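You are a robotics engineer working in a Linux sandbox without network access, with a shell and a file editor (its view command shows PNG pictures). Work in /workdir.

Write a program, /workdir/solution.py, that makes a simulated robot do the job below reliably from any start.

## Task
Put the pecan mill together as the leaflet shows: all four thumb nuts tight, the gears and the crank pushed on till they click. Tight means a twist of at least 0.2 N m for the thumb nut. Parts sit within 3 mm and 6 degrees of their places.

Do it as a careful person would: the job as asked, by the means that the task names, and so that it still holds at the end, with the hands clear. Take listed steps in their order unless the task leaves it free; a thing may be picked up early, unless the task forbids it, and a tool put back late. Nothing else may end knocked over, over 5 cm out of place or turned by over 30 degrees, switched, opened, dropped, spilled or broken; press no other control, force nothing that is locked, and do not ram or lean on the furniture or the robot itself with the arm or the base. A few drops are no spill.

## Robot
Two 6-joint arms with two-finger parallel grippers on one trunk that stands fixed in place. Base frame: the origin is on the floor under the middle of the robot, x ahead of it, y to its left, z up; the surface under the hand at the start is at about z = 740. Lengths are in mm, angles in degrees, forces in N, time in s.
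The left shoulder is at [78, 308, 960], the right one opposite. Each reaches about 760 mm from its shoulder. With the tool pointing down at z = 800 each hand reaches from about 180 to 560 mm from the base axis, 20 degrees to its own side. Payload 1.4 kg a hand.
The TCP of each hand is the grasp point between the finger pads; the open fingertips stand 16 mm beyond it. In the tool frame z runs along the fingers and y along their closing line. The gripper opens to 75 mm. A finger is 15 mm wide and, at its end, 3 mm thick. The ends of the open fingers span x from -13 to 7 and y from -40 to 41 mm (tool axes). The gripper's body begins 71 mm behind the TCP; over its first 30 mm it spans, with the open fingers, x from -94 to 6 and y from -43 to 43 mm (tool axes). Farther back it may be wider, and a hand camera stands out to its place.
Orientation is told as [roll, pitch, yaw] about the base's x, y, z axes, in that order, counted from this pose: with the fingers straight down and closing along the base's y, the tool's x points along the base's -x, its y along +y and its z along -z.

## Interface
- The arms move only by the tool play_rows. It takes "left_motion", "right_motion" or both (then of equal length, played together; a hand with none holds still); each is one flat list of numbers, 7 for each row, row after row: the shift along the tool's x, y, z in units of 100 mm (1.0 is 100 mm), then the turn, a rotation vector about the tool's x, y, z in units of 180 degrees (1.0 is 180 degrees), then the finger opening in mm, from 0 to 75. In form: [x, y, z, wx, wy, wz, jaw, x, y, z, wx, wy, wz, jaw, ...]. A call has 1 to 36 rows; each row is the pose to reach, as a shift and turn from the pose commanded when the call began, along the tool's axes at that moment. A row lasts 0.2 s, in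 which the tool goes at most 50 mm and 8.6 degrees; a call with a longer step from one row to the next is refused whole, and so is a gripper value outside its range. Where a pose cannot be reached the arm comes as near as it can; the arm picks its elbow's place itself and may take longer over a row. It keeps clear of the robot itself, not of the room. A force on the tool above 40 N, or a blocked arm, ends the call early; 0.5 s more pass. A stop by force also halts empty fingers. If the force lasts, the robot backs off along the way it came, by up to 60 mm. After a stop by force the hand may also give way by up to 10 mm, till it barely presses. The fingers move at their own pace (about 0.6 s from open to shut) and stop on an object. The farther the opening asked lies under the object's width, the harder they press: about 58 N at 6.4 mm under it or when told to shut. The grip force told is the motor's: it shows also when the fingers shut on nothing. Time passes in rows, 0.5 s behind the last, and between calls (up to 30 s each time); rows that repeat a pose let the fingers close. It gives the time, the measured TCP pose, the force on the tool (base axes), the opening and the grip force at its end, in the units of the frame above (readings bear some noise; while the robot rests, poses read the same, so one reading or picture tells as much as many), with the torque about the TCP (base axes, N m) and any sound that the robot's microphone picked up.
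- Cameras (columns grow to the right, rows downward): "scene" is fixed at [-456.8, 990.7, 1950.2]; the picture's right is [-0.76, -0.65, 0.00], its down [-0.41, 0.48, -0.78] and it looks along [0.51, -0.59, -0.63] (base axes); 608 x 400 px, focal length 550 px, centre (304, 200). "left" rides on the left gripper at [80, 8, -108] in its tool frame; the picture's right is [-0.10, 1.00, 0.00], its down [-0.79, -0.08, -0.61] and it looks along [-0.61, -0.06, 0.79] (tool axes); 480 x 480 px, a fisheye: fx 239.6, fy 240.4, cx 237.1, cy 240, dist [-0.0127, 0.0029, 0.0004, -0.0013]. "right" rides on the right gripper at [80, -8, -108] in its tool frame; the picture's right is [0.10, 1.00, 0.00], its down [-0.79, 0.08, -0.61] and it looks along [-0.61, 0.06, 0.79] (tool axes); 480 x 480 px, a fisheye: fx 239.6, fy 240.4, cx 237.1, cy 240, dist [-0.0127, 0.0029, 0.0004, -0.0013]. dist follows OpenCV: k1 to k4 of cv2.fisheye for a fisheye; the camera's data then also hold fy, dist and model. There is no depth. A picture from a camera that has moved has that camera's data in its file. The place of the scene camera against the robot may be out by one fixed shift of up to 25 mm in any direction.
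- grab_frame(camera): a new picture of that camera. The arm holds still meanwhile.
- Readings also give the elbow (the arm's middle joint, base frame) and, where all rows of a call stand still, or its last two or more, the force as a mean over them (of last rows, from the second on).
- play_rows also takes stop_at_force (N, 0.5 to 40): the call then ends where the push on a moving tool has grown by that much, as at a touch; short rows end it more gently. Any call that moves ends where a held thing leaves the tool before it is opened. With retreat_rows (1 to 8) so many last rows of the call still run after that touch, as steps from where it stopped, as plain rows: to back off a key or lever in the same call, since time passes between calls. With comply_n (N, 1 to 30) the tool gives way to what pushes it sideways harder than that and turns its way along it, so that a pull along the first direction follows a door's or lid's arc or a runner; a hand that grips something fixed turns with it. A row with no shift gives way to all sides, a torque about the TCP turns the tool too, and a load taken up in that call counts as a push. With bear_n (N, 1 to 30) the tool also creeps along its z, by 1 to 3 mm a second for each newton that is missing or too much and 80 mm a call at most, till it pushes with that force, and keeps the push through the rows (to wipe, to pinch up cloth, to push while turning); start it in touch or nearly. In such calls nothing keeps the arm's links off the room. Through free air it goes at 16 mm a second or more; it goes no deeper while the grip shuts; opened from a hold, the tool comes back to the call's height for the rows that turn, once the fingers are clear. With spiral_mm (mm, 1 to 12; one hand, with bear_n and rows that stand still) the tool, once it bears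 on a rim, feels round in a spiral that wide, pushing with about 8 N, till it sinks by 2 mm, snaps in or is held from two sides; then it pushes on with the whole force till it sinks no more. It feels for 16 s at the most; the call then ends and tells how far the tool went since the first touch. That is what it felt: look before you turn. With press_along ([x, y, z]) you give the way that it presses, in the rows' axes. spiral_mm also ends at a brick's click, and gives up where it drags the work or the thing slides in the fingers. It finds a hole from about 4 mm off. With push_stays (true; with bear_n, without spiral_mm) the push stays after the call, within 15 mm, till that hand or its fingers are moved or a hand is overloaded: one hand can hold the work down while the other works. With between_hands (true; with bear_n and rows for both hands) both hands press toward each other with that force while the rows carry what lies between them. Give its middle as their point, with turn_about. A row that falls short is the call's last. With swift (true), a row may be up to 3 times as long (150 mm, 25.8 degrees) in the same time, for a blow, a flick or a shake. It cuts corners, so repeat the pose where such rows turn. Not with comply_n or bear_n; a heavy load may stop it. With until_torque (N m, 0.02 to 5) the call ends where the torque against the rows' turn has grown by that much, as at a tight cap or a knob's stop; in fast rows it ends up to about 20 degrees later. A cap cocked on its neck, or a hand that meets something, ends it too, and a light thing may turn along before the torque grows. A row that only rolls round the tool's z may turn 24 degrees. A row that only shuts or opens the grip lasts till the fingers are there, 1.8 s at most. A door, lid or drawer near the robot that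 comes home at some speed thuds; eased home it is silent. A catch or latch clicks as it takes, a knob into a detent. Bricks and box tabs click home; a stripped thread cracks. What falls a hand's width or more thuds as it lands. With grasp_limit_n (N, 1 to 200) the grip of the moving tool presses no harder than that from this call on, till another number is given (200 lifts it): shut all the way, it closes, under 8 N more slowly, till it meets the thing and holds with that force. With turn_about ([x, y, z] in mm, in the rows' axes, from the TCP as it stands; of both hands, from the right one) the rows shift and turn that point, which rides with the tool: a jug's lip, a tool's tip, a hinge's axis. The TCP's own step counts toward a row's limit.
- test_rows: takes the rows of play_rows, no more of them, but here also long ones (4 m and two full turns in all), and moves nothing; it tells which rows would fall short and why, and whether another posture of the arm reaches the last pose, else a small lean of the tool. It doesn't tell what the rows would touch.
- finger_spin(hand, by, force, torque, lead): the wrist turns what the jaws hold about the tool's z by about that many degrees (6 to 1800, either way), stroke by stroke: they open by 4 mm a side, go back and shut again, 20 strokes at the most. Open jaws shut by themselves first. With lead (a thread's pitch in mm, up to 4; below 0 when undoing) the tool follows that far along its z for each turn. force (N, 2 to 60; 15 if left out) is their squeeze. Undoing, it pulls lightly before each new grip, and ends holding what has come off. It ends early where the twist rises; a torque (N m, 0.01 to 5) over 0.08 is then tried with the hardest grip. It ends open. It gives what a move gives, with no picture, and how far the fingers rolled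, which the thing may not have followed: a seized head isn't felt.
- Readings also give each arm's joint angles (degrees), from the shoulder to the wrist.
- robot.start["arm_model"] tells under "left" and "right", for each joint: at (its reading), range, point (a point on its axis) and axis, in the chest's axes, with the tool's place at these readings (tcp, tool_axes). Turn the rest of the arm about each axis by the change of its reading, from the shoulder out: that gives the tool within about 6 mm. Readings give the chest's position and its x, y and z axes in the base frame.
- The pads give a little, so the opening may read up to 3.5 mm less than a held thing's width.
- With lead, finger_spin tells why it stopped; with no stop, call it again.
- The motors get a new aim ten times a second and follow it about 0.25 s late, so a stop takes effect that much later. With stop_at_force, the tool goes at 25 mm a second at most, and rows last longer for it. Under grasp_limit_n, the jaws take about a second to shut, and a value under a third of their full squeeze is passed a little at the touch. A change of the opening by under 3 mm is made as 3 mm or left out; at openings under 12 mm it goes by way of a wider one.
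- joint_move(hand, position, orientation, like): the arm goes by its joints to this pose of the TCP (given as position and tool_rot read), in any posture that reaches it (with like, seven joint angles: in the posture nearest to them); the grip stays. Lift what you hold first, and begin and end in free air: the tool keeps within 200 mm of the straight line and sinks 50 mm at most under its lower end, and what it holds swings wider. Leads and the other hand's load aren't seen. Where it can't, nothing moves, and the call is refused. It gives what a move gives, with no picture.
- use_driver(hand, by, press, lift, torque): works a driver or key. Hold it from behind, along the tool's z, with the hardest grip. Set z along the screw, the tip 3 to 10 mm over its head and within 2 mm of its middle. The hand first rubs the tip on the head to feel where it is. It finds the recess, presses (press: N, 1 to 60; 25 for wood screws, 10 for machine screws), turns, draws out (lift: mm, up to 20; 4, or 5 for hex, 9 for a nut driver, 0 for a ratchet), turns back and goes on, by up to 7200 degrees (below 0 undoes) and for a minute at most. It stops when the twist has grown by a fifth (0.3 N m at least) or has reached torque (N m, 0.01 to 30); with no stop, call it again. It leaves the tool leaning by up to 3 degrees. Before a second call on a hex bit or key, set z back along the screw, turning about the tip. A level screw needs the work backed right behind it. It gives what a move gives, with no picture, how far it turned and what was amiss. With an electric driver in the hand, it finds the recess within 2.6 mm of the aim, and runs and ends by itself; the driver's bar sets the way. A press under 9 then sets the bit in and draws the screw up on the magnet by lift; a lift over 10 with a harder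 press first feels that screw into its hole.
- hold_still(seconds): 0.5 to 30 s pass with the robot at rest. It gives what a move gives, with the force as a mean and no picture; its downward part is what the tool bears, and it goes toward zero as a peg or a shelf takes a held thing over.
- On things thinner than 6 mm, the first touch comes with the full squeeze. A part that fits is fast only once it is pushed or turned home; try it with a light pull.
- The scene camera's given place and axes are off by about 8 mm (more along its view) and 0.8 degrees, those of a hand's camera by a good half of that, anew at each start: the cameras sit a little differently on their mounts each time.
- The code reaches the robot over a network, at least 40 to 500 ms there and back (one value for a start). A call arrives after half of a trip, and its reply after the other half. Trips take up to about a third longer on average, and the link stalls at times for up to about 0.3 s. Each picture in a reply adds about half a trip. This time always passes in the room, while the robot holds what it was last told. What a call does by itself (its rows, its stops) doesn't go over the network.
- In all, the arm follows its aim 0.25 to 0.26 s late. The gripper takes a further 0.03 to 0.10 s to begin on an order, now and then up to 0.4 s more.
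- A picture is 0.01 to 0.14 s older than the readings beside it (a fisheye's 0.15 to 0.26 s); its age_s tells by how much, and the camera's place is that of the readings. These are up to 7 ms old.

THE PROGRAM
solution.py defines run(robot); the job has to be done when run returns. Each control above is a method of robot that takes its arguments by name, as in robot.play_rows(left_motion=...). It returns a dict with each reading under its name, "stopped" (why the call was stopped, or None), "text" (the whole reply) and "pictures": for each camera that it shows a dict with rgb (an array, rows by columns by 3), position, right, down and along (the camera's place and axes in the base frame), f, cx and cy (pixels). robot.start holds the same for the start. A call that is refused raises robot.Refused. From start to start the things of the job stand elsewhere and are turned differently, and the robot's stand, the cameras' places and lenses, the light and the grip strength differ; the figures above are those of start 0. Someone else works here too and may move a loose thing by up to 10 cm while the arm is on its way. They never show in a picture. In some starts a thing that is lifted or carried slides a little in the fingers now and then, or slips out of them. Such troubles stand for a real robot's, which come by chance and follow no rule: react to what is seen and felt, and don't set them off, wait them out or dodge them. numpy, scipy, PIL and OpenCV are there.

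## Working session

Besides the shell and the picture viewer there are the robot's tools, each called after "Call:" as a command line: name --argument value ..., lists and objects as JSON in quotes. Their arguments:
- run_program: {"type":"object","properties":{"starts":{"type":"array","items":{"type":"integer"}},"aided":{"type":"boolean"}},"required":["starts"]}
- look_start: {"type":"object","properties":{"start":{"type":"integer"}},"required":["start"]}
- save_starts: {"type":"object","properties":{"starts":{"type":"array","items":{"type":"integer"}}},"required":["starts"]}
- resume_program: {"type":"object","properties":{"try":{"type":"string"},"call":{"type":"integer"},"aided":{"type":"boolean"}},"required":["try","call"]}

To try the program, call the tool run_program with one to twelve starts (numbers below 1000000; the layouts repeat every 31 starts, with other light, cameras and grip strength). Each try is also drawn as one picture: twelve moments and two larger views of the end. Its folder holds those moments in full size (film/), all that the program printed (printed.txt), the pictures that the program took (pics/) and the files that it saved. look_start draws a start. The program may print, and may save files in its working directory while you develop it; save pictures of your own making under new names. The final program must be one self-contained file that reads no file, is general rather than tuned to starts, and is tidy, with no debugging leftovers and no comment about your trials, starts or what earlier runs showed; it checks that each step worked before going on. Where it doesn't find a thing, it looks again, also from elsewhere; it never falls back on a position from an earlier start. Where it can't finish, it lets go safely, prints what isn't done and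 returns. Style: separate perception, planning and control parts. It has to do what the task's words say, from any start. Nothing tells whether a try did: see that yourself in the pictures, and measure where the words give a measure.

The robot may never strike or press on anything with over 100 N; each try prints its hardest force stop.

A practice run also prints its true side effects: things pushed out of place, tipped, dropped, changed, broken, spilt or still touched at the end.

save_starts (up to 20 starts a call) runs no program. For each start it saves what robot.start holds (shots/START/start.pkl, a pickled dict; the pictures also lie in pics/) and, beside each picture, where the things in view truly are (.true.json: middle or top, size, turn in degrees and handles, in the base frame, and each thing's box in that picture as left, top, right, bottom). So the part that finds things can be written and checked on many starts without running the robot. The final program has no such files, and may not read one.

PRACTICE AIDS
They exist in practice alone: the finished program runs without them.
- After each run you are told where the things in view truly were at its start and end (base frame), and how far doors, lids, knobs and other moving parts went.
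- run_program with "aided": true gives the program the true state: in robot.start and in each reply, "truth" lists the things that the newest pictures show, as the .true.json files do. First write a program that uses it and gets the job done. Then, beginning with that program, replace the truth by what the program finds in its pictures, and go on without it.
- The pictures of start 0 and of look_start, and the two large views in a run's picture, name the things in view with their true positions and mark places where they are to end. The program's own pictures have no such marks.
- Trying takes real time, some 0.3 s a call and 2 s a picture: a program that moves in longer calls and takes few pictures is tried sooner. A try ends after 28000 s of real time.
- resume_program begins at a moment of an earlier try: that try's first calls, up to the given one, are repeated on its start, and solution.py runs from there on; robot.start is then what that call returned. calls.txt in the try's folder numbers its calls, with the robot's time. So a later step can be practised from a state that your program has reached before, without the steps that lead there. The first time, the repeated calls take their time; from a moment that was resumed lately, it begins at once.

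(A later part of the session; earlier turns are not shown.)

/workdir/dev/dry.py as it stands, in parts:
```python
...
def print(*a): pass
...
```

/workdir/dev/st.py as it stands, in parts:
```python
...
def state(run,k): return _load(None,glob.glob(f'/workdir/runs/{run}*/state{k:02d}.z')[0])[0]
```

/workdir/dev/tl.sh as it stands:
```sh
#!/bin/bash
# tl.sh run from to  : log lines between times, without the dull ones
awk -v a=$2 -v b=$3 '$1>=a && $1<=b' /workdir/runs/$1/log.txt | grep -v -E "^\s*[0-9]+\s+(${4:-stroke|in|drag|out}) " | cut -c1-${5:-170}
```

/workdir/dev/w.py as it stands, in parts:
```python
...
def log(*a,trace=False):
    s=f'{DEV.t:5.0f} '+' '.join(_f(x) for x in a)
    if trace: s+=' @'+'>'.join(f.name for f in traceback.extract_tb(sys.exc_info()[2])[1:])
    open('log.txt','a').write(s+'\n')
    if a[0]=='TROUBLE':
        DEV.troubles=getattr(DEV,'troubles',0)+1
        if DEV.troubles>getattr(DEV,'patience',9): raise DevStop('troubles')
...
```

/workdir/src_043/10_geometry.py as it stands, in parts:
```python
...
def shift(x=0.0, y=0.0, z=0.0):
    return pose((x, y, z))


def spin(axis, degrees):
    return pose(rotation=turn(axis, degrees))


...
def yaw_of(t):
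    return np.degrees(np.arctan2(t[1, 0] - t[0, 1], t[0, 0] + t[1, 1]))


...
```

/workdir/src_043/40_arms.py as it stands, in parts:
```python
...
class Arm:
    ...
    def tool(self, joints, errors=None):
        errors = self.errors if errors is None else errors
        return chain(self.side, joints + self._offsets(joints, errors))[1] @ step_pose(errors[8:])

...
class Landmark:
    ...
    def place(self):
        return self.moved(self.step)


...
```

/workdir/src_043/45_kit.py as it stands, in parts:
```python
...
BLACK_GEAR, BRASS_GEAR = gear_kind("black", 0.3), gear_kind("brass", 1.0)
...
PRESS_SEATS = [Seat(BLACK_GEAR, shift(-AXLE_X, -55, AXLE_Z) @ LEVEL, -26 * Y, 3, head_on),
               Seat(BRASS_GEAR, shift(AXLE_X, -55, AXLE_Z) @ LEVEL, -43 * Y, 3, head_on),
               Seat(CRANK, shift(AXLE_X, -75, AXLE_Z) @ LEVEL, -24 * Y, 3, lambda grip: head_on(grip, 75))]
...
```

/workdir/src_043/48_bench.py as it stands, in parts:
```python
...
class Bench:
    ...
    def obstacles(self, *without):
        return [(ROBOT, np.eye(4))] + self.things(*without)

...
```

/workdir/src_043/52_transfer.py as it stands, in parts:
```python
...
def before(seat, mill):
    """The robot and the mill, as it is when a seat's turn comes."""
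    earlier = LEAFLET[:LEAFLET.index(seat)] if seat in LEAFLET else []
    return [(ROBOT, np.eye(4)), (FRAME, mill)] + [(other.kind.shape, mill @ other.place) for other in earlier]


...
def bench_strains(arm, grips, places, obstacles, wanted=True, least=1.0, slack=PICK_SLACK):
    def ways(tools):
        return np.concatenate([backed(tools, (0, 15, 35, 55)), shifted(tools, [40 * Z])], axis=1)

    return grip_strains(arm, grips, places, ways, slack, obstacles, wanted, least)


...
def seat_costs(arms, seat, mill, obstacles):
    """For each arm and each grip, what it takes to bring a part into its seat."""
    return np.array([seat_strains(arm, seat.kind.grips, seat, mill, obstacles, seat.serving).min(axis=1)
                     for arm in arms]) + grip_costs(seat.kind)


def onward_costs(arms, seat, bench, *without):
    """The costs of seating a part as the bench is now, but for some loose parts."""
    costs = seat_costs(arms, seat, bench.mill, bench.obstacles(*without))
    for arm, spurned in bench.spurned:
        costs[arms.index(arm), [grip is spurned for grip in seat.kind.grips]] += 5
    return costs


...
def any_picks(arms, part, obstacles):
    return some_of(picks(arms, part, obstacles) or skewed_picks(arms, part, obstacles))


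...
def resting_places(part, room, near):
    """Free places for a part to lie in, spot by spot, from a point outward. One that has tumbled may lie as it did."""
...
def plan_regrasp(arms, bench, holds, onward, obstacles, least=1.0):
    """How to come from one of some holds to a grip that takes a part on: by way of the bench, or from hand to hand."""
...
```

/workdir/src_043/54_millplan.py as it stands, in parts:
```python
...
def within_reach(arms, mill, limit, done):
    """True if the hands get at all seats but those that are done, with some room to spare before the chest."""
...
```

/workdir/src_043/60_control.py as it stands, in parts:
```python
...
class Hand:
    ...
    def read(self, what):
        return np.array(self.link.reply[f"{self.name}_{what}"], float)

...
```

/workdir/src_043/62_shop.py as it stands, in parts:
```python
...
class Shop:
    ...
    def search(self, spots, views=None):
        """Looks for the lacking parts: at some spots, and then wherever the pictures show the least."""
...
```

```bash
cd /workdir; cat > dev/nuts.py <<'E'
import sys,glob,re,numpy as np
for r in sorted(glob.glob(f'/workdir/runs/{sys.argv[1]}*/log.txt')):
    print(r.split('/')[-2]); cur=None; out=[]
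    for l in open(r):
        w=l.split()
        if len(w)>1 and w[1]=='screw': cur=dict(t=w[0],h=w[2],n=w[3],tilt=w[5],w=[],hard=[],tw=[]); out.append(cur)
        elif len(w)>1 and w[1]=='stroke': cur['w'].append(float(w[5])); cur['turn']=w[2]; cur['tw'].append(w[3])
        elif len(w)>1 and w[1]=='hard': cur['hard'].append((w[4],w[6])); m=re.search(r'\[(\d+\.\d) (\d+\.\d)\]\]\]',l); cur['z']=m and m.group(1)
    for c in out:
        w=np.array(c['w'] or [0]); print('  ',c['t'],c['h'][0],c['n'],'tilt',c['tilt'],'n',len(w),'turn',c.get('turn'),'w first %.1f min %.1f med %.1f'%(w[0],w.min(),np.median(w)),'tw',c['tw'][-1:],'hard',len(c['hard']),' '.join(a for a,b in c['hard'][-3:]),c['hard'][-1][1] if c['hard'] else '',c.get('z'))
E
python3 dev/nuts.py 043
```

```text
043_start143
   2525 l 12 tilt 40 n 27 turn 6.2 w first 24.7 min 24.7 med 25.6 tw ['0.21'] hard 2 0.39 0.41 25.7 895.0
   2848 r 7 tilt 40 n 49 turn 6.1 w first 26.1 min 24.5 med 24.7 tw ['0.29'] hard 1 0.55 25.4 895.0
   3410 r 12 tilt 0 n 26 turn 6.0 w first 25.7 min 24.7 med 25.0 tw ['0.28'] hard 4 0.3 -0.23 0.47 24.1 895.0
   3788 r 12 tilt 0 n 27 turn 6.2 w first 24.5 min 24.5 med 25.4 tw ['0.18'] hard 3 0.18 0.28 0.46 23.9 895.0
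043_start144
   1399 l 12 tilt 30 n 27 turn 6.2 w first 25.5 min 24.8 med 25.5 tw ['0.22'] hard 1 0.46 24.4 895.0
   1761 r 6 tilt 40 n 5 turn 0.4 w first 24.4 min 22.2 med 24.8 tw ['None'] hard 0   None
   1808 r 6 tilt 40 n 1 turn 0.5 w first 22.9 min 22.9 med 22.9 tw ['0.01'] hard 0   None
   2114 r 8 tilt 40 n 1 turn 0.7 w first 23.3 min 23.3 med 23.3 tw ['0.03'] hard 0   None
   2152 r 8 tilt 40 n 1 turn 0.8 w first 23.7 min 23.7 med 23.7 tw ['-0.01'] hard 0   None
   2260 r 12 tilt 30 n 24 turn 6.3 w first 25.9 min 24.4 med 25.5 tw ['0.25'] hard 3 0.2 0.31 0.51 24.1 895.0
   2529 l 11 tilt 0 n 31 turn 6.2 w first 25.9 min 22.6 med 25.5 tw ['None'] hard 2 0.33 0.42 24.1 895.0
   2918 l 11 tilt 0 n 29 turn 6.0 w first 24.8 min 24.4 med 25.5 tw ['0.16'] hard 3 0.24 0.3 0.46 24.1 895.0
043_start145
   1008 l 12 tilt 30 n 27 turn 6.2 w first 25.2 min 24.8 med 25.5 tw ['0.24'] hard 2 0.17 0.46 24.1 895.0
   1358 l 12 tilt 0 n 27 turn 6.2 w first 25.9 min 24.4 med 25.5 tw ['0.13'] hard 2 0.35 0.52 25.5 895.0
   1668 l 12 tilt 30 n 27 turn 6.2 w first 25.9 min 24.8 med 25.5 tw ['0.22'] hard 4 0.15 0.39 0.83 24.1 895.0
   1967 l 9 tilt 10 n 37 turn 6.2 w first 25.9 min 24.8 med 25.9 tw ['0.18'] hard 2 0.37 0.57 24.4 895.0
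043_start146
043_start147
   1172 l 6 tilt 40 n 58 turn 6.0 w first 25.6 min 24.8 med 25.6 tw ['0.14'] hard 4 0.16 0.41 0.74 24.1 895.0
   1518 r 12 tilt 30 n 31 turn 7.1 w first 26.0 min 24.8 med 25.4 tw ['0.12'] hard 1 0.5 24.4 895.0
   1919 l 12 tilt 0 n 28 turn 6.2 w first 26.0 min 24.6 med 25.5 tw ['None'] hard 2 0.31 0.51 24.1 895.0
   2266 l 12 tilt 0 n 28 turn 6.2 w first 26.0 min 23.1 med 25.6 tw ['None'] hard 2 0.28 0.47 23.7 895.0
043_start148
   2601 l 12 tilt 30 n 27 turn 6.2 w first 25.2 min 24.9 med 25.5 tw ['0.25'] hard 1 0.43 25.5 895.0
   2964 l 9 tilt 10 n 37 turn 6.0 w first 26.1 min 22.6 med 25.8 tw ['None'] hard 2 0.31 0.53 25.5 895.0
   3301 l 12 tilt 30 n 27 turn 6.2 w first 24.9 min 24.6 med 25.8 tw ['0.19'] hard 3 0.27 0.38 0.44 24.1 895.0
   3597 l 9 tilt 10 n 37 turn 6.2 w first 26.1 min 24.6 med 25.8 tw ['0.16'] hard 2 0.38 0.63 24.9 895.0
043_start149
   1053 l 12 tilt 30 n 27 turn 6.2 w first 24.8 min 24.8 med 25.5 tw ['0.24'] hard 1 0.46 26.3 895.0
   1329 r 6 tilt 40 n 59 turn 6.1 w first 25.9 min 24.8 med 25.5 tw ['0.2'] hard 3 0.37 0.19 0.58 25.5 895.0
   1673 l 12 tilt 30 n 27 turn 6.2 w first 25.2 min 24.8 med 25.5 tw ['0.24'] hard 1 0.48 25.5 895.0
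   1951 r 10 tilt 40 n 33 turn 6.2 w first 25.9 min 24.8 med 25.5 tw ['0.24'] hard 3 0.04 0.17 0.44 24.1 895.0
043_start150
   2086 l 11 tilt 30 n 30 turn 6.2 w first 25.8 min 24.6 med 25.8 tw ['0.17'] hard 2 0.37 0.39 24.4 895.0
   2405 r 6 tilt 40 n 58 turn 6.0 w first 24.9 min 24.5 med 25.5 tw ['0.2'] hard 3 0.23 0.34 0.56 25.6 895.0
   2819 l 12 tilt 30 n 27 turn 6.2 w first 25.3 min 24.8 med 25.5 tw ['0.37'] hard 3 0.39 0.25 0.44 24.4 895.0
   3155 r 11 tilt 40 n 29 turn 6.0 w first 24.6 min 24.5 med 25.8 tw ['0.27'] hard 4 0.32 0.03 0.68 24.1 895.0
043_start151
   1105 l 6 tilt 40 n 59 turn 6.1 w first 25.4 min 24.8 med 25.7 tw ['0.15'] hard 5 0.41 0.24 0.52 26.1 895.0
   1543 l 11 tilt 0 n 30 turn 6.0 w first 26.1 min 22.4 med 25.7 tw ['None'] hard 1 0.51 24.4 895.0
   2054 l 12 tilt 0 n 27 turn 6.2 w first 25.7 min 24.8 med 25.7 tw ['0.25'] hard 1 0.46 25.7 None
   2524 l 11 tilt 0 n 30 turn 6.2 w first 24.8 min 24.4 med 25.5 tw ['0.21'] hard 1 0.42 26.1 895.0
043_start152
   1167 l 12 tilt 40 n 27 turn 6.2 w first 26.0 min 24.8 med 25.8 tw ['0.16'] hard 2 0.4 0.49 24.2 895.0
   1457 r 6 tilt 40 n 77 turn 8.0 w first 26.0 min 24.2 med 25.5 tw ['0.06'] hard 2 0.39 0.32 24.0 895.0
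   1901 r 11 tilt 0 n 30 turn 6.2 w first 24.5 min 24.5 med 25.0 tw ['0.22'] hard 3 0.42 0.19 0.45 23.8 895.0
   2218 r 12 tilt 0 n 28 turn 6.4 w first 26.0 min 23.8 med 25.6 tw ['0.18'] hard 1 0.49 24.5 895.0
043_start153
   954 l 7 tilt 40 n 49 turn 6.1 w first 26.0 min 24.7 med 25.5 tw ['0.16'] hard 3 0.2 0.28 0.52 26.2 895.0
   1260 l 8 tilt 0 n 42 turn 6.1 w first 26.0 min 24.7 med 25.9 tw ['0.17'] hard 2 0.28 0.52 25.9 895.0
   1582 l 12 tilt 0 n 29 turn 6.6 w first 26.1 min 23.9 med 25.8 tw ['0.13'] hard 1 0.46 24.3 895.0
   1880 l 11 tilt 0 n 30 turn 6.0 w first 26.2 min 23.2 med 25.8 tw ['None'] hard 2 0.37 0.48 26.0 895.0
043_start154
   1094 l 6 tilt 40 n 59 turn 6.1 w first 25.8 min 24.7 med 25.7 tw ['0.12'] hard 3 0.2 0.21 0.5 26.0 895.0
   1456 l 11 tilt 0 n 29 turn 6.0 w first 24.7 min 24.5 med 25.7 tw ['0.19'] hard 2 0.33 0.49 25.2 895.0
   1960 l 12 tilt 0 n 27 turn 6.2 w first 25.7 min 24.5 med 25.7 tw ['0.19'] hard 2 0.34 0.54 25.7 895.0
   2268 l 11 tilt 0 n 29 turn 6.0 w first 26.0 min 24.7 med 25.7 tw ['0.15'] hard 2 0.25 0.44 25.8 895.0
```

```bash
cd /workdir; cat src/25_parts*; grep -n "FINGER" src/20_shapes.py src/30_vision.py src/40_arms.py | head
```

```text
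# ---------------------------------------------------------------- the kit and the hand
# The mill's axes: origin on the bench under the rollers' gap, x along the mill, -y to its front, z up.

TABLE = 740.0
FLOOR, SILL, TOP, STUD_TOP = 5.5, 89.3, 149.4, 169.2
SLOT_Y, AXLE_X, AXLE_Z, PLATE = 44.0, 20.0, 114.2, 4.0
STUDS = [(x, y) for y in (44.0, -44.0) for x in (-74.0, 74.0)]
LEVEL = spin(X, 90)  # lays a z axis level, pointing to the front
SIGNS = (1, -1)


def frame_pieces():
    pieces = [box((-100, 100), (-76, 64), (2, FLOOR)), box((-40, 40), (-53, -35), (54.5, SILL)),
              box((-40, 40), (35, 53), (FLOOR, SILL))]
    for i in SIGNS:
        pieces.append(box((i * 44, i * 50), (-35, 35), (FLOOR, TOP)))
        for j in SIGNS:
            pieces += [box((i * 40, i * 88), (j * 35, j * 53), (FLOOR, TOP)),
                       box((i * 34.7, i * 40), (j * 49.5, j * 53), (SILL, TOP)),
                       box((i * 34.7, i * 40), (j * 35, j * 38.5), (SILL, TOP))]
    return pieces + [barrel(2.7, (TOP, STUD_TOP), stud) for stud in STUDS]


def bearing_pieces(paint, height, notched_on_top):
    notched, plain, sense = (height, 0, -1) if notched_on_top else (0, height, 1)
    arcs = [circle(5.6, 0, 6, (x, notched), (0, 180 * sense))[:, :2] for x in (AXLE_X, -AXLE_X)]
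    face = np.vstack([(-39, plain), (39, plain), (39, notched), *arcs, (-39, notched), (-39, plain)])
    edges = [line(np.insert(face, 1, y, axis=1)) for y in (-5, 5)]
    edges += [line([(x, -5, z), (x, 5, z)]) for x, z in face[:-1] if abs(z - notched) < 0.1 or z == plain]
    return [Piece(box((-39, 39), (-5, 5), (0, height)).corners, paint=paint)] + edges


def box_pieces():
    walls = [box((-35.5, 35.5), ys, (2, 44)) for ys in ((-41, -37.8), (54.8, 58))]
    walls += [box((i * 32.3, i * 35.5), (-37.8, 54.8), (2, 44)) for i in SIGNS]
    knob = [barrel(3.2, (41, 50), (0, 22)).moved(LEVEL), barrel(8, (50, 58.3), (0, 22)).moved(LEVEL)]
    return painted("wooden", box((-35.5, 35.5), (-41, 58), (0, 2)), *walls) + painted("brass", *knob)


def roller_pieces(paint, crank_end):
    shaft = [barrel(4.8, (-53, -32.4), rims=(True, False)), barrel(4.8, (32.4, 55), rims=(False, False)),
             barrel(3.9, (55, 73), rims=(False, not crank_end))] + [barrel(2.9, (73, 90), rims=(False, True))] * crank_end
    return [piece.moved(LEVEL) for piece in painted(paint, barrel(18, (-32.4, 32.4))) + painted("grey", *shaft)]


def cradle_pieces():
    """What the rollers lie on, in the axes of either roller."""
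    return [box((-20, 20), (i * 38, i * 49), (-29, -3)) for i in SIGNS]


def sheet(xs, ys, zs):
    """A thin slab, of which only the upper edges show."""
    slab = box(xs, ys, zs)
    return Piece(slab.corners, slab.edges[4:8])


def hopper_pieces():
    def strip(half, z):
        return np.array([(-half, -half, z), (half, -half, z), (half - 3.2, 3.2 - half, z), (3.2 - half, 3.2 - half, z)])

    walls = [prism(strip(29, PLATE), strip(39.1, 59.5)).moved(spin(Z, 90 * k)) for k in range(4)]
    holes = [line(circle(3.6, PLATE, 12, stud)) for stud in STUDS] + [line(circle(19.7, PLATE))]
    return painted("grey", sheet((-88, 88), (-53, 53), (0, PLATE)), *walls) + holes


def guard_pieces():
    bars = [sheet((-25, 25), (y - 2, y + 2), (0, 4)).moved(spin(Z, a)) for y in (-23, 0, 23) for a in (0, 90)]
    return painted("white", barrel(6.8, (27.5, 44.5)), barrel(2.9, (4, 27.5)), *bars)


def lid_pieces():
    return painted("brown", barrel(12, (25, 36)), barrel(6.4, (13, 25))) + [box((-41, 41), (-41, 41), (8.5, 13))]


def gear_pieces(paint):
    return painted(paint, barrel(18.9, (0, 9)), barrel(10.1, (9, 20))) + [line(circle(4, 20, 12)), line(circle(21.5, 9, 40))]


def nut_pieces():
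    return painted("black", barrel(13.1, (5, 17)), Piece(barrel(6, (0, 5)).corners)) + [line(circle(2.8, 17, 12))]


def crank_pieces():
    handle = barrel(6.5, (4.5, 29), (0, -59), 10.2, (True, False)), barrel(10.2, (29, 46), (0, -59), 7.8, (False, True))
    return painted("brown", *handle) + painted("grey", barrel(10.6, (0, 16)), box((-6.3, 6.3), (-64, 0), (0.5, 4.5)))


# A finger's sections, in tool axes: z, its sloping back's x, its straight front's x, its thickness.
FINGER = [(15.5, -6, 5, 2.6), (8, -12.5, 6.5, 2.8), (0, -19.3, 7, 3.9), (-10, -25.7, 7, 5.4), (-20, -32.1, 7, 8.6),
          (-30, -40.6, 7, 13), (-40, -49.3, 7, 17.2), (-50, -61.1, 7, 21.3), (-60, -80, 7, 23.7)]


@lru_cache(maxsize=64)
def hand_shape(jaw):
    """The fingers at an opening and the gripper's body, as the hand's own camera sees them."""
    pieces = [Piece(box((-94, 7), (-50, 50), (-101, -62)).corners)]
    for side in SIGNS:
        rings = [np.array([(front, side * (jaw / 2 + relief), z), (front, side * (jaw / 2 + thick), z),
                           (back, side * (jaw / 2 + relief + 2), z), (back, side * (jaw / 2 + relief), z)])
                 for z, back, front, thick in FINGER for relief in [max(0, -20 - z) / 20]]
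        pieces += [Piece(np.vstack(pair)) for pair in zip(rings, rings[1:])]
        pieces += [line([r[1] for r in rings[:-1]]), line([r[3] for r in rings[:-2]]), line(rings[0][:2])]
    return Shape(pieces, 1.5)


FRAME, CRADLE = Shape(frame_pieces(), 4.0), Shape(cradle_pieces())
CHEST = Shape([Piece(box((60, 155), (y, y + 110), (825, 895)).corners) for y in range(-440, 440, 110)])
```

```bash
cd /workdir; dev/tl.sh 043_start147 2504 4240 "drag|out|in|press|probe|mill|anchor" 200 | head -150
```

```text
 2504 STEP 19 putting the black gear in calls 929 cpu 79
 2504 take black gear [532.0 168.0 740.0] 1 cost 2.3 jaw 34 z [-0.0 -0.5 -0.9]
 2519   see black gear 0.01 [0.6 4.7 0.0 0.0 -0.0 0.0]
 2519 TROUBLE the black gear is not where it was @put_in>fetch>take>close_in
 2544   inspect 4 [[[599.5 179.4 740.0] [0.0 -0.0 10.0] 1.23] [[602.5 179.3 740.0] [-0.0 -0.0 10.0] 1.25]] [[[594.0 179.0 750.0] -86.0 0]]
 2544 search 0 3 [[black gear [600.0 179.0 740.0] 1.23]] doubtful []
 2544 take black gear [602.0 179.0 740.0] 1 cost 3.0 jaw 34 z [0.1 -0.5 -0.9]
 2552   see black gear 1.0 [-0.0 0.7 -0.2 0.0 0.0 0.1]
 2554   see black gear 1.03 [-0.4 -3.3 -0.1 -0.0 -0.1 1.0]
 2564   touch 2.0 0.6 [-0.4 -0.6] [0.1 -0.0 -1.0]
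 2566   see again 1.1 [0.2 -1.1 -0.0]
 2570   shut [0.2 -0.2 0.1 -0.3 0.0 -0.0] w 19.1
 2572   held 0.39  [2.1 -0.3 1.7 2.6 -1.0 1.4] w 19.1
 2572 insert black gear left z [0.4 -0.8 -0.4]
 2584   held 0.45  [1.6 -0.4 1.3 2.8 -0.7 1.2] w 18.9
 2592   held 0.4  [1.6 -0.3 1.6 2.6 -1.2 1.2] w 18.9
 2595   mouth [-20.4 -91.9 114.4] [TRUE [[-18.4 -84.9 117.0] 20 95 [833.0 881.0]]]
 2615   captive [2.5 1.8] [3.6 3.3] 6.0
 2618   braces 15 short 4.4 
 2655   confirm black gear 0.94 [0.2 2.4 -0.3 0.2 -1.3 -0.0] [TRUE [[-20.9 -63.1 114.0] -1 90 [832.0 877.0]]]
 2655 STEP 20 putting the brass gear in calls 1003 cpu 85
 2655 take brass gear [363.0 -257.0 740.0] -1 cost 1.2 jaw 34 z [0.2 0.0 -1.0]
 2672   see brass gear 0.72 [2.3 -0.3 0.2 0.0 -0.1 -0.1]
 2672 TROUBLE the brass gear is not where it was @put_in>fetch>take>close_in
 2697 search 0 3 [[brass gear [363.0 -255.0 740.0] 1.09]] doubtful []
 2697 take brass gear [363.0 -255.0 740.0] -1 cost 1.2 jaw 34 z [0.1 0.1 -1.0]
 2710   see brass gear 0.66 [2.4 0.8 0.1 -0.0 -0.0 0.1]
 2710 TROUBLE the brass gear is not where it was @put_in>fetch>take>close_in
 2732 search 0 3 [] doubtful [363.0 -258.0 740.0]
 2765 search 1 12 [[brass gear [365.0 -257.0 740.0] 1.09]] doubtful []
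 2765 take brass gear [365.0 -257.0 740.0] -1 cost 1.2 jaw 34 z [0.2 -0.0 -1.0]
 2775   see brass gear 1.02 [0.1 0.9 -0.1 0.0 0.1 0.1]
 2777   see brass gear 1.04 [2.2 -1.2 0.2 -0.1 -0.1 -0.1]
 2786   touch 2.0 3.9 [-0.6 -0.3] [0.6 -0.1 -0.8]
 2788   see again 1.11 [-0.8 0.5 -0.0]
 2793   shut [-0.3 -0.6 -1.0 0.2 -0.1 -0.2] w 19.7
 2795   held 0.43  [0.2 0.4 0.3 -1.3 0.4 0.1] w 19.7
 2795 lay brass gear [376.0 -252.0 740.0]
 2801   held 0.38  [-0.2 0.5 -0.0 2.8 -0.3 -0.7] w 19.7
 2806   down [1.5 -1.1 3.3 -0.1 -0.2 0.1]
 2812 take brass gear [376.0 -252.0 740.0] -1 cost 1.2 jaw 34 z [0.2 0.1 -1.0]
 2820   see brass gear 0.68 [3.4 -2.3 0.2 0.0 -0.1 -0.1]
 2822   see brass gear 0.73 [1.0 0.7 0.3 0.1 -0.2 -0.1]
 2829   touch 2.0 3.8 [-1.0 -0.0] [0.5 0.4 -0.8]
 2831   see again 0.82 [0.1 -0.1 -0.0]
 2836   shut [-0.1 0.7 2.0 -0.1 -0.1 -0.4] w 19.1
 2838   held 0.44  [-0.2 -0.1 -1.3 -0.7 0.4 0.5] w 18.9
 2838 lay brass gear [412.0 -264.0 740.0]
 2844   held 0.42  [-1.5 0.4 -0.2 -2.2 -0.5 0.4] w 18.9
 2848   down [3.2 -0.2 4.6 -0.1 -0.4 0.4]
 2854 take brass gear [412.0 -264.0 740.0] -1 cost 1.2 jaw 34 z [0.2 0.0 -1.0]
 2862   see brass gear 0.93 [4.1 2.2 0.2 0.1 -0.0 -0.1]
 2865   see brass gear 1.01 [1.6 0.6 0.1 0.0 -0.0 -0.0]
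 2873   touch 2.0 4.1 [-1.8 0.2] [0.6 0.0 -0.8]
 2875   see again 1.03 [-0.6 -0.5 -0.0]
 2880   shut [-0.4 -0.6 -1.0 -0.1 -0.1 0.1] w 18.7
 2882   held 0.43  [-0.3 0.4 0.3 -2.1 0.3 0.3] w 18.7
 2882 lay brass gear [388.0 -240.0 740.0]
 2887   held 0.46  [-0.2 0.4 0.2 -2.5 0.1 0.5] w 18.7
 2892   down [2.3 -0.3 5.1 0.0 -0.1 -0.0]
 2898 take brass gear [388.0 -240.0 740.0] -1 cost 1.2 jaw 34 z [0.2 0.0 -1.0]
 2907   see brass gear 0.73 [5.1 3.0 0.4 0.1 -0.1 -0.0]
 2909   see brass gear 0.86 [1.4 0.3 0.3 0.2 -0.1 0.1]
 2919   touch 2.0 3.6 [0.0 0.7] [0.6 0.2 -0.8]
 2921   see again 0.85 [-0.0 -0.4 -0.0]
 2924   shut [-0.0 -0.3 -0.1 -0.2 -0.3 0.2] w 19.7
 2927   held 0.42  [-0.2 0.7 -0.8 2.1 1.9 -0.6] w 19.7
 2927 TROUBLE no good grip on the brass gear is to be had @put_in>fetch
 2927 put back brass gear
 2991   inspect 4 [[[395.2 -236.8 760.0] [0.0 0.0 -10.0] 1.13] [[398.2 -237.6 740.0] [-0.0 -0.0 10.0] 1.02]] [[[388.0 -237.0 750.0] 51.0 0]]
 2991 search 0 3 [[brass gear [395.0 -237.0 760.0] 1.13]] doubtful []
 2991 shove [465.0 50.0] -120 5 []
 2991 shove [390.0 75.0] -150 5 []
 2991 shove [375.0 75.0] -180 8 []
 2991 shove [390.0 125.0] -30 16 []
 2991 shove [495.0 75.0] -105 8 []
 2991 shove [375.0 0.0] -180 9 [crank]
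 2991 take crank [256.0 -63.0 751.0] -1 cost 2.9 jaw 35 z [-0.0 0.7 -0.7]
 3025   see crank 0.79 [2.4 -5.2 -7.2 -1.4 -0.4 -0.7]
 3028   see crank 1.03 [1.1 0.6 -0.1 1.9 -0.3 0.9]
 3037   shut [-0.1 0.3 -0.3 -0.2 -0.1 -0.2] w 21.0
 3039   STOP right at [33.5 11.7 149.5 -8.5 52.5 -41.7] rows [34.0 18.5 151.0 -16.9 52.3 -40.9] [34.0 9.3 148.9 -6.1 52.3 -40.9] [stops so far: 1 stopped in row 7 (right hand): the held thing left the
 3040 TROUBLE the right arm stopped: stopped in row 7 (right hand): the held thing left the tool; the commanded pose is now the measured one @recover>stand_mill>move_aside>take>glide>follow>play
 3060 search 0 3 [[crank [255.0 -49.0 751.0] 1.02]] doubtful []
 3060 take brass gear [398.0 -238.0 740.0] -1 cost 1.2 jaw 34 z [0.2 0.0 -1.0]
 3074   see brass gear 0.73 [0.5 -1.5 0.2 0.1 -0.1 0.0]
 3077   see brass gear 0.83 [1.0 0.9 0.3 0.1 -0.2 -0.3]
 3083   touch 2.0 3.7 [-1.6 0.0] [0.6 0.2 -0.8]
 3085   see again 0.88 [-0.6 0.4 -0.0]
 3094   shut [1.3 0.6 0.0 -0.1 0.2 0.5] w 19.7
 3097   held 0.4  [-0.2 0.5 0.1 2.1 0.4 -0.5] w 19.7
 3097 lay brass gear [412.0 -264.0 740.0]
 3102   held 0.4  [-0.0 0.1 -0.1 -0.6 1.9 -0.1] w 19.7
 3107   down [-0.6 0.4 4.9 -0.0 0.1 0.1]
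 3113 take brass gear [412.0 -264.0 740.0] -1 cost 1.2 jaw 34 z [0.2 -0.0 -1.0]
 3122   see brass gear 0.95 [0.7 0.1 0.0 0.1 -0.0 0.1]
 3125   see brass gear 1.03 [1.1 -0.3 0.2 -0.1 -0.1 0.1]
 3131   touch 2.0 4.1 [-0.6 -0.2] [0.6 0.0 -0.8]
 3133   see again 1.04 [-0.3 0.3 -0.0]
 3138   shut [0.0 -0.4 0.4 -0.1 -0.4 0.0] w 18.9
 3140   held 0.38  [0.1 0.2 0.4 -0.0 0.2 0.0] w 18.9
 3140 lay brass gear [376.0 -276.0 740.0]
 3146   held 0.45  [0.2 0.1 0.2 -0.2 2.1 0.1] w 18.9
 3151   down [-7.0 3.2 4.2 0.4 1.1 0.2]
 3157 take brass gear [376.0 -276.0 740.0] -1 cost 1.2 jaw 34 z [0.2 0.0 -1.0]
 3166   see brass gear 0.8 [-4.6 1.5 -0.2 0.0 0.1 0.0]
 3168   see brass gear 0.85 [1.1 1.3 0.3 0.0 -0.2 0.5]
 3173   touch 2.0 4.0 [-2.4 -1.0] [0.6 0.2 -0.8]
 3175   see again 0.93 [-0.1 -0.9 -0.0]
 3178   shut [1.0 -0.2 -0.1 -0.2 0.0 -0.0] w 19.7
 3180   held 0.41  [-0.9 0.4 -0.8 1.3 0.9 -0.4] w 19.7
 3180 lay brass gear [412.0 -264.0 740.0]
 3186   held 0.4  [-0.4 0.4 -1.1 1.2 0.9 -0.3] w 19.7
 3190   down [-0.8 -0.1 3.9 -0.1 0.0 -0.1]
 3196 take brass gear [412.0 -264.0 740.0] -1 cost 1.2 jaw 34 z [0.2 -0.0 -1.0]
 3205   see brass gear 0.94 [-0.6 -1.4 -0.0 0.1 0.1 0.1]
 3207   see brass gear 1.05 [1.8 -0.4 0.2 0.0 -0.1 -0.0]
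 3212   touch 2.0 4.0 [-2.6 -0.8] [0.6 0.0 -0.8]
 3214   see again 1.03 [-0.3 -0.0 -0.0]
 3219   shut [1.3 -0.2 0.8 0.1 0.1 -0.4] w 19.9
 3221   held 0.43  [-0.1 0.4 -0.1 -2.5 0.5 0.4] w 19.9
 3221 TROUBLE no good grip on the brass gear is to be had @put_in>fetch
 3221 lay brass gear [400.0 -180.0 740.0]
 3224   held 0.4  [-0.5 0.3 0.0 -2.2 0.8 0.3] w 19.9
 3229   down [-1.7 -0.6 4.6 -0.1 0.3 -0.2]
 3235 shove [375.0 0.0] -180 9 [crank]
 3235 take crank [255.0 -49.0 751.0] -1 cost 6.8 jaw 35 z [-0.0 0.7 -0.7]
 3248   see crank 0.92 [2.1 -4.6 -5.7 -1.5 -0.4 -0.7]
 3250   see crank 1.02 [1.2 -0.2 -0.1 2.8 -0.2 0.9]
 3258   shut [0.8 -0.4 1.2 0.2 0.1 0.1] w 21.0
 3260   held 0.56  [3.6 -0.0 -2.2 1.8 1.0 1.6] w 21.0
 3260 lay crank [382.0 -115.0 740.0]
 3274   held 0.65  [3.4 -1.7 -2.3 -3.2 0.3 -2.7] w 21.0
 3279   down [0.3 -1.1 5.1 -0.0 0.2 0.1]
 3285 shove [375.0 125.0] 0 19 []
 3285 shove [375.0 100.0] 30 21 []
 3285 shove [420.0 -25.0] -135 5 [crank]
 3285 take crank [382.0 -115.0 740.0] -1 cost 1.4 jaw 35 z [0.1 -0.1 -1.0]
 3306   see crank 1.11 [-0.5 -3.5 0.0 0.2 0.1 -0.0]
 3308   see crank 1.14 [1.5 1.4 -0.1 -0.4 -0.2 -1.3]
 3312   shut [1.3 -1.5 0.2 0.1 -0.2 0.2] w 20.8
 3314   held 0.5 SLID [-1.7 0.1 -0.5 -0.3 6.9 -7.2] w 20.6
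 3314 lay crank [465.0 -205.0 740.0]
 3324   held 0.58  [-1.0 -0.5 2.7 -0.2 -6.9 -2.0] w 20.6
 3329   down [-0.9 1.3 0.8 -0.0 0.3 0.2]
 3335 shove [390.0 50.0] -15 15 []
 3335 shove [375.0 0.0] 0 18 [brass gear]
 3335 take brass gear [400.0 -180.0 740.0] -1 cost 1.2 jaw 34 z [0.1 0.5 -0.9]
 3347   see brass gear 1.15 [2.6 0.4 0.4 0.1 -0.1 0.0]
 3349   see brass gear 1.09 [-0.2 1.0 0.5 0.2 -0.1 -0.0]
```

```bash
cd /workdir; cat dev/st.py; cat > /tmp/a.py <<'E'
exec(open('/workdir/dev/st.py').read())
shop=state('043_start147',20); b=shop.bench; arms=shop.arms
print(b.mill[:2,3],yaw_of(b.mill),[(p.kind.name,p.place[:2,3].round()) for p in b.loose])
seat=PRESS_SEATS[1]; part=[p for p in b.loose if p.kind is BRASS_GEAR][0]
on=onward_costs(arms,seat,b,part); print(on.round(1)); print(BRASS_GEAR.handy)
for g in BRASS_GEAR.grips: print(g.tool[:3,2].round(2),g.tool[:3,3].round(),g.width)
room=b.room([part],False)
near=(part.place[:2, 3] + (380, 0)) / 2
for k,pl in enumerate(resting_places(part,room,near)):
    alike=(pl[:, None] @ part.kind.turns).reshape(-1, 4, 4)
    s=[bench_strains(a,part.kind.grips,alike,b.obstacles(part)+b.clutter).min() for a in arms]
    print(k,pl[0,:2,3],np.round(s,1))
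    if k>60: break
import cv2
cv2.imwrite('/workdir/v/a.png',cv2.resize(np.uint8(np.clip(room*5,0,255))[::-1,::-1],None,fx=2,fy=2))
E
python3 /tmp/a.py
```

```text
# load a dev state offline:  shop=state('033_start96',2)
import sys,glob,types,os
os.chdir('/workdir')
M=types.ModuleType('solution'); sys.modules['solution']=M
src='\n'.join(open(f).read() for f in sorted(glob.glob('/workdir/src/*.py')))+open('/workdir/dev/w.py').read()
exec(compile(src,'sol','exec'),globals())
def log(*a,**k): print(*[_f(x) for x in a])
def note(*a): pass
print=_print
def state(run,k): return _load(None,glob.glob(f'/workdir/runs/{run}*/state{k:02d}.z')[0])[0]
[418.4  53.2] -135.18366012219295 [('brass gear', array([ 363., -257.])), ('hopper lid', array([ 563., -475.])), ('crank', array([256., -63.])), ('finger guard', array([ 297., -384.]))]
[[inf inf inf inf inf inf inf inf inf inf inf inf inf 2.8 inf inf inf inf inf inf inf inf inf inf inf inf inf inf inf inf inf]
 [inf inf inf inf inf inf inf inf inf inf inf inf inf inf inf inf inf inf inf inf inf inf inf inf inf inf inf inf inf inf inf]]
[ True  True  True  True  True  True  True  True  True  True  True  True  True  True False False False False False False False False False False False False False False False False False]
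[ 0.5  0.  -0.9] [-6.  0. 26.] 20
[ 0.5  0.  -0.9] [-7.  0. 27.] 20
[ 0.3  0.  -0.9] [-4.  0. 26.] 20
[ 0.3  0.  -0.9] [-4.  0. 28.] 20
[ 0.2  0.  -1. ] [-2.  0. 27.] 20
[ 0.2  0.  -1. ] [-2.  0. 29.] 20
[ 0.  0. -1.] [-1.  0. 25.] 20
[ 0.  0. -1.] [-0.  0. 27.] 20
[ 0.  0. -1.] [-0.  0. 29.] 20
[-0.2  0.  -1. ] [ 2.  0. 27.] 20
[-0.2  0.  -1. ] [ 2.  0. 29.] 20
[-0.3  0.  -0.9] [ 4.  0. 26.] 20
[-0.3  0.  -0.9] [ 4.  0. 28.] 20
[-0.5  0.  -0.9] [ 6.  0. 27.] 20
[0. 0. 1.] [ 0.  0. -5.] 42
[0.2 0.  1. ] [-2.  0. -5.] 42
[0.3 0.  0.9] [-3.  0. -5.] 42
[0.5 0.  0.9] [-5.  0. -4.] 42
[0.6 0.  0.8] [-6.  0. -3.] 42
[0.8 0.  0.6] [-8.  0. -2.] 42
[0.9 0.  0.5] [-9.  0. -0.] 42
[0.9 0.  0.3] [-9.  0.  1.] 42
[1.  0.  0.2] [-10.   0.   3.] 42
[-1.   0.   0.2] [10.  0.  3.] 42
[-0.9  0.   0.3] [9. 0. 1.] 42
[-0.9  0.   0.5] [ 9.  0. -0.] 42
[-0.8  0.   0.6] [ 8.  0. -2.] 42
[-0.6  0.   0.8] [ 6.  0. -3.] 42
[-0.5  0.   0.9] [ 5.  0. -4.] 42
[-0.3  0.   0.9] [ 3.  0. -5.] 42
[-0.2  0.   1. ] [ 2.  0. -5.] 42
0 [ 376. -132.] [0.6 0.5]
1 [ 340. -168.] [0.6 0.5]
2 [ 388. -180.] [0.8 0.4]
3 [ 436. -168.] [2.8 0.4]
4 [ 292. -168.] [0.5 0.5]
5 [412. -96.] [0.8 0.5]
6 [ 352. -216.] [1.1 0.5]
7 [ 424. -216.] [inf 0.4]
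8 [ 304. -216.] [0.7 0.5]
9 [ 484. -168.] [inf 0.5]
10 [ 388. -252.] [inf 0.4]
11 [ 472. -216.] [inf 0.4]
12 [460. -60.] [inf 0.7]
13 [ 340. -264.] [inf 0.5]
14 [ 508. -120.] [inf 0.5]
15 [508. -72.] [inf 0.5]
16 [ 256. -132.] [inf 0.8]
17 [ 436. -264.] [inf 0.4]
18 [ 292. -264.] [inf 0.5]
19 [ 256. -204.] [1.2 0.5]
20 [ 532. -168.] [inf 0.5]
21 [ 376. -300.] [inf 0.5]
22 [ 520. -216.] [inf 0.5]
23 [ 484. -264.] [inf 0.4]
24 [508. -24.] [inf 0.6]
25 [ 556. -120.] [inf 0.5]
26 [ 424. -312.] [inf 0.5]
27 [ 328. -312.] [inf 0.5]
28 [ 472. -312.] [inf 0.4]
29 [ 532. -264.] [inf 0.5]
30 [ 568. -204.] [inf 0.5]
31 [ 388. -348.] [inf 0.4]
32 [ 280. -312.] [inf 0.5]
33 [ 592. -156.] [inf 0.6]
34 [544.  12.] [inf  1.]
35 [ 520. -312.] [inf 0.5]
36 [ 436. -360.] [inf 0.4]
37 [ 604. -108.] [inf 0.8]
38 [ 580. -252.] [inf 0.5]
39 [ 616. -204.] [inf 0.7]
40 [ 484. -360.] [inf 0.4]
41 [ 568. -300.] [inf 0.5]
42 [280.  84.] [0.8 0.8]
43 [ 388. -396.] [inf 0.4]
44 [592.  12.] [inf inf]
45 [628. -36.] [inf inf]
46 [292. 132.] [0.5 1.3]
47 [ 532. -360.] [inf 0.5]
48 [ 436. -408.] [inf 0.4]
49 [340. 168.] [0.5 1.9]
50 [ 616. -288.] [inf 0.6]
51 [ 484. -408.] [inf 0.5]
52 [ 580. -348.] [inf 0.5]
53 [ 376. -444.] [inf 0.4]
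54 [556. 144.] [0.5 inf]
55 [ 424. -456.] [inf 0.4]
56 [376. 204.] [0.5 1.3]
57 [520. 180.] [0.5 inf]
58 [676. -24.] [inf inf]
59 [328. 216.] [0.5 0.9]
60 [292. 180.] [0.5 1.1]
61 [568. 192.] [0.5 inf]
```

```bash
cd /workdir; cat > /tmp/a.py <<'E'
exec(open('/workdir/dev/st.py').read())
shop=state('043_start147',20); b=shop.bench; arms=shop.arms
seat=PRESS_SEATS[1]; part=[p for p in b.loose if p.kind is BRASS_GEAR][0]
on=onward_costs(arms,seat,b,part)
room=b.room([part],False)
near=(part.place[:2, 3] + (380, 0)) / 2
for k,pl in enumerate(resting_places(part,room,near)):
    alike=(pl[:, None] @ part.kind.turns).reshape(-1, 4, 4)
    s=bench_strains(arms[0],part.kind.grips[:14],alike,b.obstacles(part)+b.clutter).min(axis=1)
    print(k,pl[0,:2,3],np.round(s,1))
    if k>10: break
for dx,dy,dyaw in ((0,0,0),(5,0,0),(-5,0,0),(0,5,0),(0,-5,0),(0,0,2),(0,0,-2),(10,0,0),(20,0,0)):
    m=shift(dx,dy)@b.mill@spin(Z,dyaw)
    print(dx,dy,dyaw,seat_costs(arms,seat,m,before(seat,m))[0,:14].round(1), within_reach(arms,m,5,[s for s in b.seated]))
holds=any_picks(arms,part,b.obstacles(part)+b.clutter)
put=plan_regrasp(arms,b,holds,on,b.obstacles(part)+b.clutter); print(put.cost,put.place[:3,3],put.taker)
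E
python3 /tmp/a.py; grep -n "shove\|STEP [123] " runs/043_start147/log.txt | head
```

```text
0 [ 376. -132.] [0.6 0.6 0.9 0.8 inf inf inf inf inf 1.4 1.4 inf inf inf]
1 [ 340. -168.] [0.6 0.6 1.1 1.  inf inf inf inf inf inf inf inf inf inf]
2 [ 388. -180.] [0.9 0.8 inf inf inf inf inf inf inf inf inf inf inf inf]
3 [ 436. -168.] [3.1 2.8 inf inf inf inf inf inf inf inf inf inf inf inf]
4 [ 292. -168.] [0.6 0.5 0.8 0.7 inf inf 3.1 3.1 3.1 1.  1.  inf inf inf]
5 [412. -96.] [inf inf inf inf inf inf 3.9 4.2 4.3 1.1 1.1 0.9 0.8 inf]
6 [ 352. -216.] [1.2 1.1 inf inf inf inf inf inf inf inf inf inf inf inf]
7 [ 424. -216.] [inf inf inf inf inf inf inf inf inf inf inf inf inf inf]
8 [ 304. -216.] [0.8 0.7 inf inf inf inf inf inf inf inf inf inf inf inf]
9 [ 484. -168.] [inf inf inf inf inf inf inf inf inf inf inf inf inf inf]
10 [ 388. -252.] [inf inf inf inf inf inf inf inf inf inf inf inf inf inf]
11 [ 472. -216.] [inf inf inf inf inf inf inf inf inf inf inf inf inf inf]
0 0 0 [inf inf inf inf inf inf inf inf inf inf inf inf inf 2.8] True
5 0 0 [inf inf inf inf inf inf inf inf inf inf inf inf inf 2.8] True
-5 0 0 [inf inf inf inf inf inf inf inf inf inf inf inf inf 2.9] False
0 5 0 [inf inf inf inf inf inf inf inf inf inf inf inf inf 2.8] True
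0 -5 0 [inf inf inf inf inf inf inf inf inf inf inf inf inf 2.8] True
0 0 2 [inf inf inf inf inf inf inf inf inf inf inf inf inf 2.9] False
0 0 -2 [inf inf inf inf inf inf inf inf inf inf inf inf inf 2.7] True
10 0 0 [inf inf inf inf inf inf inf inf inf inf inf inf inf 2.8] True
20 0 0 [inf inf inf inf inf inf inf inf inf inf inf inf inf 1.9] True
20.382231157221256 [ 388. -252.  740.] None
5:  139 STEP 1 standing the frame within reach calls 52 cpu 22
6:  139 shove [420.0 50.0] -135 8 []
25:  215 shove [418.0 49.0] -136 2 []
26:  215 STEP 2 putting the catch box in calls 90 cpu 33
58:  331 STEP 3 sliding the catch box home calls 140 cpu 36
73:  379 shove [390.0 75.0] -150 5 [black gear]
661: 2991 shove [465.0 50.0] -120 5 []
662: 2991 shove [390.0 75.0] -150 5 []
663: 2991 shove [375.0 75.0] -180 8 []
664: 2991 shove [390.0 125.0] -30 16 []
```

```bash
cd /workdir; dev/tl.sh 043_start144 400 1000 "drag|out|in|press|probe|mill" 220 | head -90
```

```text
  406   confirm white bearing 1.22 [0.4 -0.2 0.9 0.1 0.0 0.1] [TRUE [[1.1 44.4 102.0] -1 0 [830.0 855.0]]]
  406 STEP 5 putting the white bearing in calls 180 cpu 42
  406 take white bearing [291.0 37.0 740.0] 1 cost 2.1 jaw 24 z [-0.2 -0.3 -0.9]
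  413   see white bearing 1.65 [-2.2 -4.9 0.8 -0.1 0.5 -0.0]
  415   see white bearing 1.45 [-1.8 -0.5 0.2 0.5 0.3 -0.5]
  419   shut [1.1 0.2 0.8 0.0 -0.1 -0.2] w 9.2
  420   STOP left at [45.6 30.9 112.8 38.9 67.4 -82.2] rows [46.0 31.8 113.2 37.4 68.1 -82.0] [46.0 27.2 110.9 44.2 68.1 -82.0] [stops so far: 1, the hardest at 40 N stopped in row 4 (left hand): the force on the tool pa
  421   anchor left [0.0 0.0 0.0 -0.0 0.0 -0.0] [0.0 -0.0 -0.0 0.0 -0.1 0.0]
  421 TROUBLE the left arm stopped: stopped in row 4 (left hand): the force on the tool passed its limit at 40 N (the readings are from after the stop); the commanded pose is now the measured one @put_in>fetch>take>glide
  468   inspect 4 [[[295.5 33.8 739.5] [0.0 0.0 10.0] 1.34] [[293.2 40.2 740.7] [-0.0 -0.0 10.0] 1.33]] [[[272.0 32.0 752.0] -130.0 0] [[477.0 41.0 842.0] -60.0 0]]
  468 search 0 3 [[white bearing [295.0 34.0 739.0] 1.34]] doubtful []
  468 take white bearing [293.0 40.0 741.0] 1 cost 6.1 jaw 24 z [-0.2 -0.3 -0.9]
  483   see white bearing 1.63 [-4.3 -7.6 1.2 -0.1 0.5 -0.5]
  486   see white bearing 1.46 [-2.3 -0.7 0.1 0.4 0.5 -0.5]
  489   shut [0.6 -0.4 0.6 0.1 0.0 -0.3] w 9.2
  491   held 0.82  [0.8 0.7 -1.7 -1.5 0.3 -0.5] w 9.2
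  491 insert white bearing left z [0.2 -0.3 -0.9]
  500   held 0.82  [-0.7 -0.4 0.7 -1.2 -0.6 0.4] w 9.2
  504   aside 0.44 0.75 1.14 [0.8 0.1 -2.7 1.5 -0.5 0.5]
  515   held 0.77  [0.2 0.0 1.1 -1.4 1.1 -0.4] w 9.2
  517   mouth [-0.3 -44.2 169.9] [TRUE [[-0.2 -41.2 171.0] 0 1 [898.0 924.0]]]
  544   confirm white bearing 1.29 [-0.3 0.4 -0.3 0.1 1.3 -0.3] [TRUE [[-0.7 -42.1 102.0] 0 0 [830.0 855.0]]]
  544 STEP 6 putting the black roller in calls 244 cpu 46
  544 take black roller [619.0 264.0 768.0] 1 cost 1.6 jaw 50 z [0.8 0.1 -0.6]
  553   see black roller 1.13 [-0.8 4.7 -0.2 0.7 -0.0 0.1]
  555   see black roller 1.09 [-1.1 -0.5 -0.4 -0.9 0.0 0.3]
  558   shut [1.1 -1.7 -0.4 0.0 -0.0 -0.3] w 35.1
  560   held 0.61  [3.3 0.3 -3.2 0.4 -0.2 0.2] w 35.1
  560 hand over black roller to grip 65
  569   held 0.55  [3.2 0.3 -2.7 0.4 0.4 0.2] w 35.1
  575   see black roller 1.22 [1.3 -1.4 -0.0 1.0 -0.0 -0.5]
  577   see black roller 1.11 [-0.4 -0.3 0.6 -0.1 0.0 -0.8]
  588   too wide 71.0
  592   shut [0.1 -0.0 4.6 -0.0 -0.4 -0.4] w 71.0
  592   missed [0.1 -0.6 4.0 0.1 -0.4 -0.3]
  595 TROUBLE the fingers have missed the black roller @put_in>fetch>regrasp>hand_over>seize
  597 hand over black roller to grip 65
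  601   held 0.46  [7.1 1.4 2.4 -0.6 7.1 -1.0] w 35.1
  603   see black roller 1.07 [0.1 -0.7 1.5 5.1 0.0 1.1]
  605   see black roller 1.23 [0.5 0.7 1.4 5.5 0.0 -2.5]
  617   too wide 71.0
  621   shut [-1.5 -3.0 1.0 0.4 -0.3 -0.3] w 71.0
  621   missed [-1.2 -4.3 0.9 0.7 -0.3 -0.3]
  625 TROUBLE the fingers have missed the black roller @put_in>fetch>regrasp>hand_over>seize
  627 hand over black roller to grip 65
  630   held 0.44 SLID [3.1 0.5 0.0 0.1 -11.4 -0.0] w 35.1
  630 TROUBLE the black roller has slid in the fingers @put_in>fetch>regrasp>hand_over
  633 put back black roller
  671 search 0 3 [[black roller [627.0 267.0 766.0] 1.4]] doubtful []
  671 take black roller [627.0 267.0 766.0] 1 cost 1.6 jaw 50 z [0.8 0.1 -0.6]
  681   see black roller 1.25 [-0.9 4.5 -0.2 0.4 0.0 1.2]
  683   see black roller 1.13 [0.2 0.6 0.5 0.2 -0.0 -0.4]
  686   shut [1.5 -1.2 -0.1 0.0 0.3 0.1] w 35.1
  689   held 0.51  [1.6 0.9 -0.3 -0.3 0.2 -0.6] w 35.1
  689 hand over black roller to grip 65
  698   held 0.5  [1.7 0.7 -0.6 -0.2 0.3 -0.5] w 35.1
  703   see black roller 1.18 [0.9 -2.7 0.1 1.3 -0.0 -1.7]
  706   see black roller 1.19 [0.2 0.8 0.3 0.2 0.0 -0.7]
  718   too wide 71.0
  722   shut [1.7 -0.2 -0.6 0.0 0.4 0.2] w 71.0
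  722   missed [2.5 -1.2 -0.9 0.2 0.6 0.2]
  726 TROUBLE the fingers have missed the black roller @put_in>fetch>regrasp>hand_over>seize
  728 hand over black roller to grip 65
  731   held 0.38 SLID [-1.8 1.2 1.2 -1.1 -11.3 -1.2] w 35.1
  731 TROUBLE the black roller has slid in the fingers @put_in>fetch>regrasp>hand_over
  733 hand over black roller to grip 65
  737   held 0.47  [0.9 -1.3 0.0 2.3 1.3 1.7] w 35.1
  739   see black roller 1.31 [1.7 1.0 -0.4 -2.5 -0.1 -0.6]
  741   see black roller 1.17 [0.1 0.3 0.3 -0.5 0.0 0.0]
  751   shut [-1.2 0.1 -1.1 0.1 -0.2 0.0] w 65.9
  763   held 0.78  [0.0 -0.4 -2.5 -0.2 1.0 0.6] w 65.9
  763 hand over black roller to grip 65
  768   held 0.77  [0.1 -0.3 -2.5 -0.3 1.0 0.1] w 65.9
  775   see black roller 1.29 [1.2 3.9 -0.2 -4.3 0.0 2.0]
  777   see black roller 1.27 [0.4 0.5 -0.3 -0.4 0.0 -0.2]
  784   too wide 70.7
  788   shut [-3.3 0.1 -1.6 0.1 -0.5 -0.3] w 65.9
  802   held 0.75  [-1.1 -0.3 -1.2 -1.3 -0.6 -0.6] w 65.5
  802 insert black roller left z [0.2 -0.3 -0.9]
  807   held 0.76  [-1.2 -0.0 -1.5 -0.4 -0.4 -0.1] w 65.5
  812   aside 0.44 0.72 1.36 [-2.4 0.0 -0.8 -2.2 6.1 -1.5]
  825   held 0.81  [0.3 0.1 1.3 2.4 -1.6 1.6] w 65.5
  827   mouth [-20.5 -10.0 156.6] [TRUE [[-20.1 -8.3 157.0] 1 88 [870.0 924.0]]]
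  843   confirm black roller 1.48 [-0.5 0.5 0.0 0.8 -0.0 -0.1] [TRUE [[-20.4 -6.9 114.0] -1 90 [830.0 879.0]]]
  843 STEP 7 putting the silver roller in calls 396 cpu 66
  843 take silver roller [631.0 198.0 766.0] 1 cost 1.8 jaw 50 z [0.6 0.0 -0.8]
  853   see silver roller 0.91 [-0.6 -0.1 1.5 -0.6 0.0 -1.1]
  855   see silver roller 0.82 [-1.0 0.2 -0.4 -0.1 0.0 -0.9]
  859   shut [1.1 0.7 -0.4 -0.0 0.3 0.0] w 35.5
  861   held 0.44  [4.6 0.0 -3.9 -0.2 0.9 -0.2] w 35.5
```

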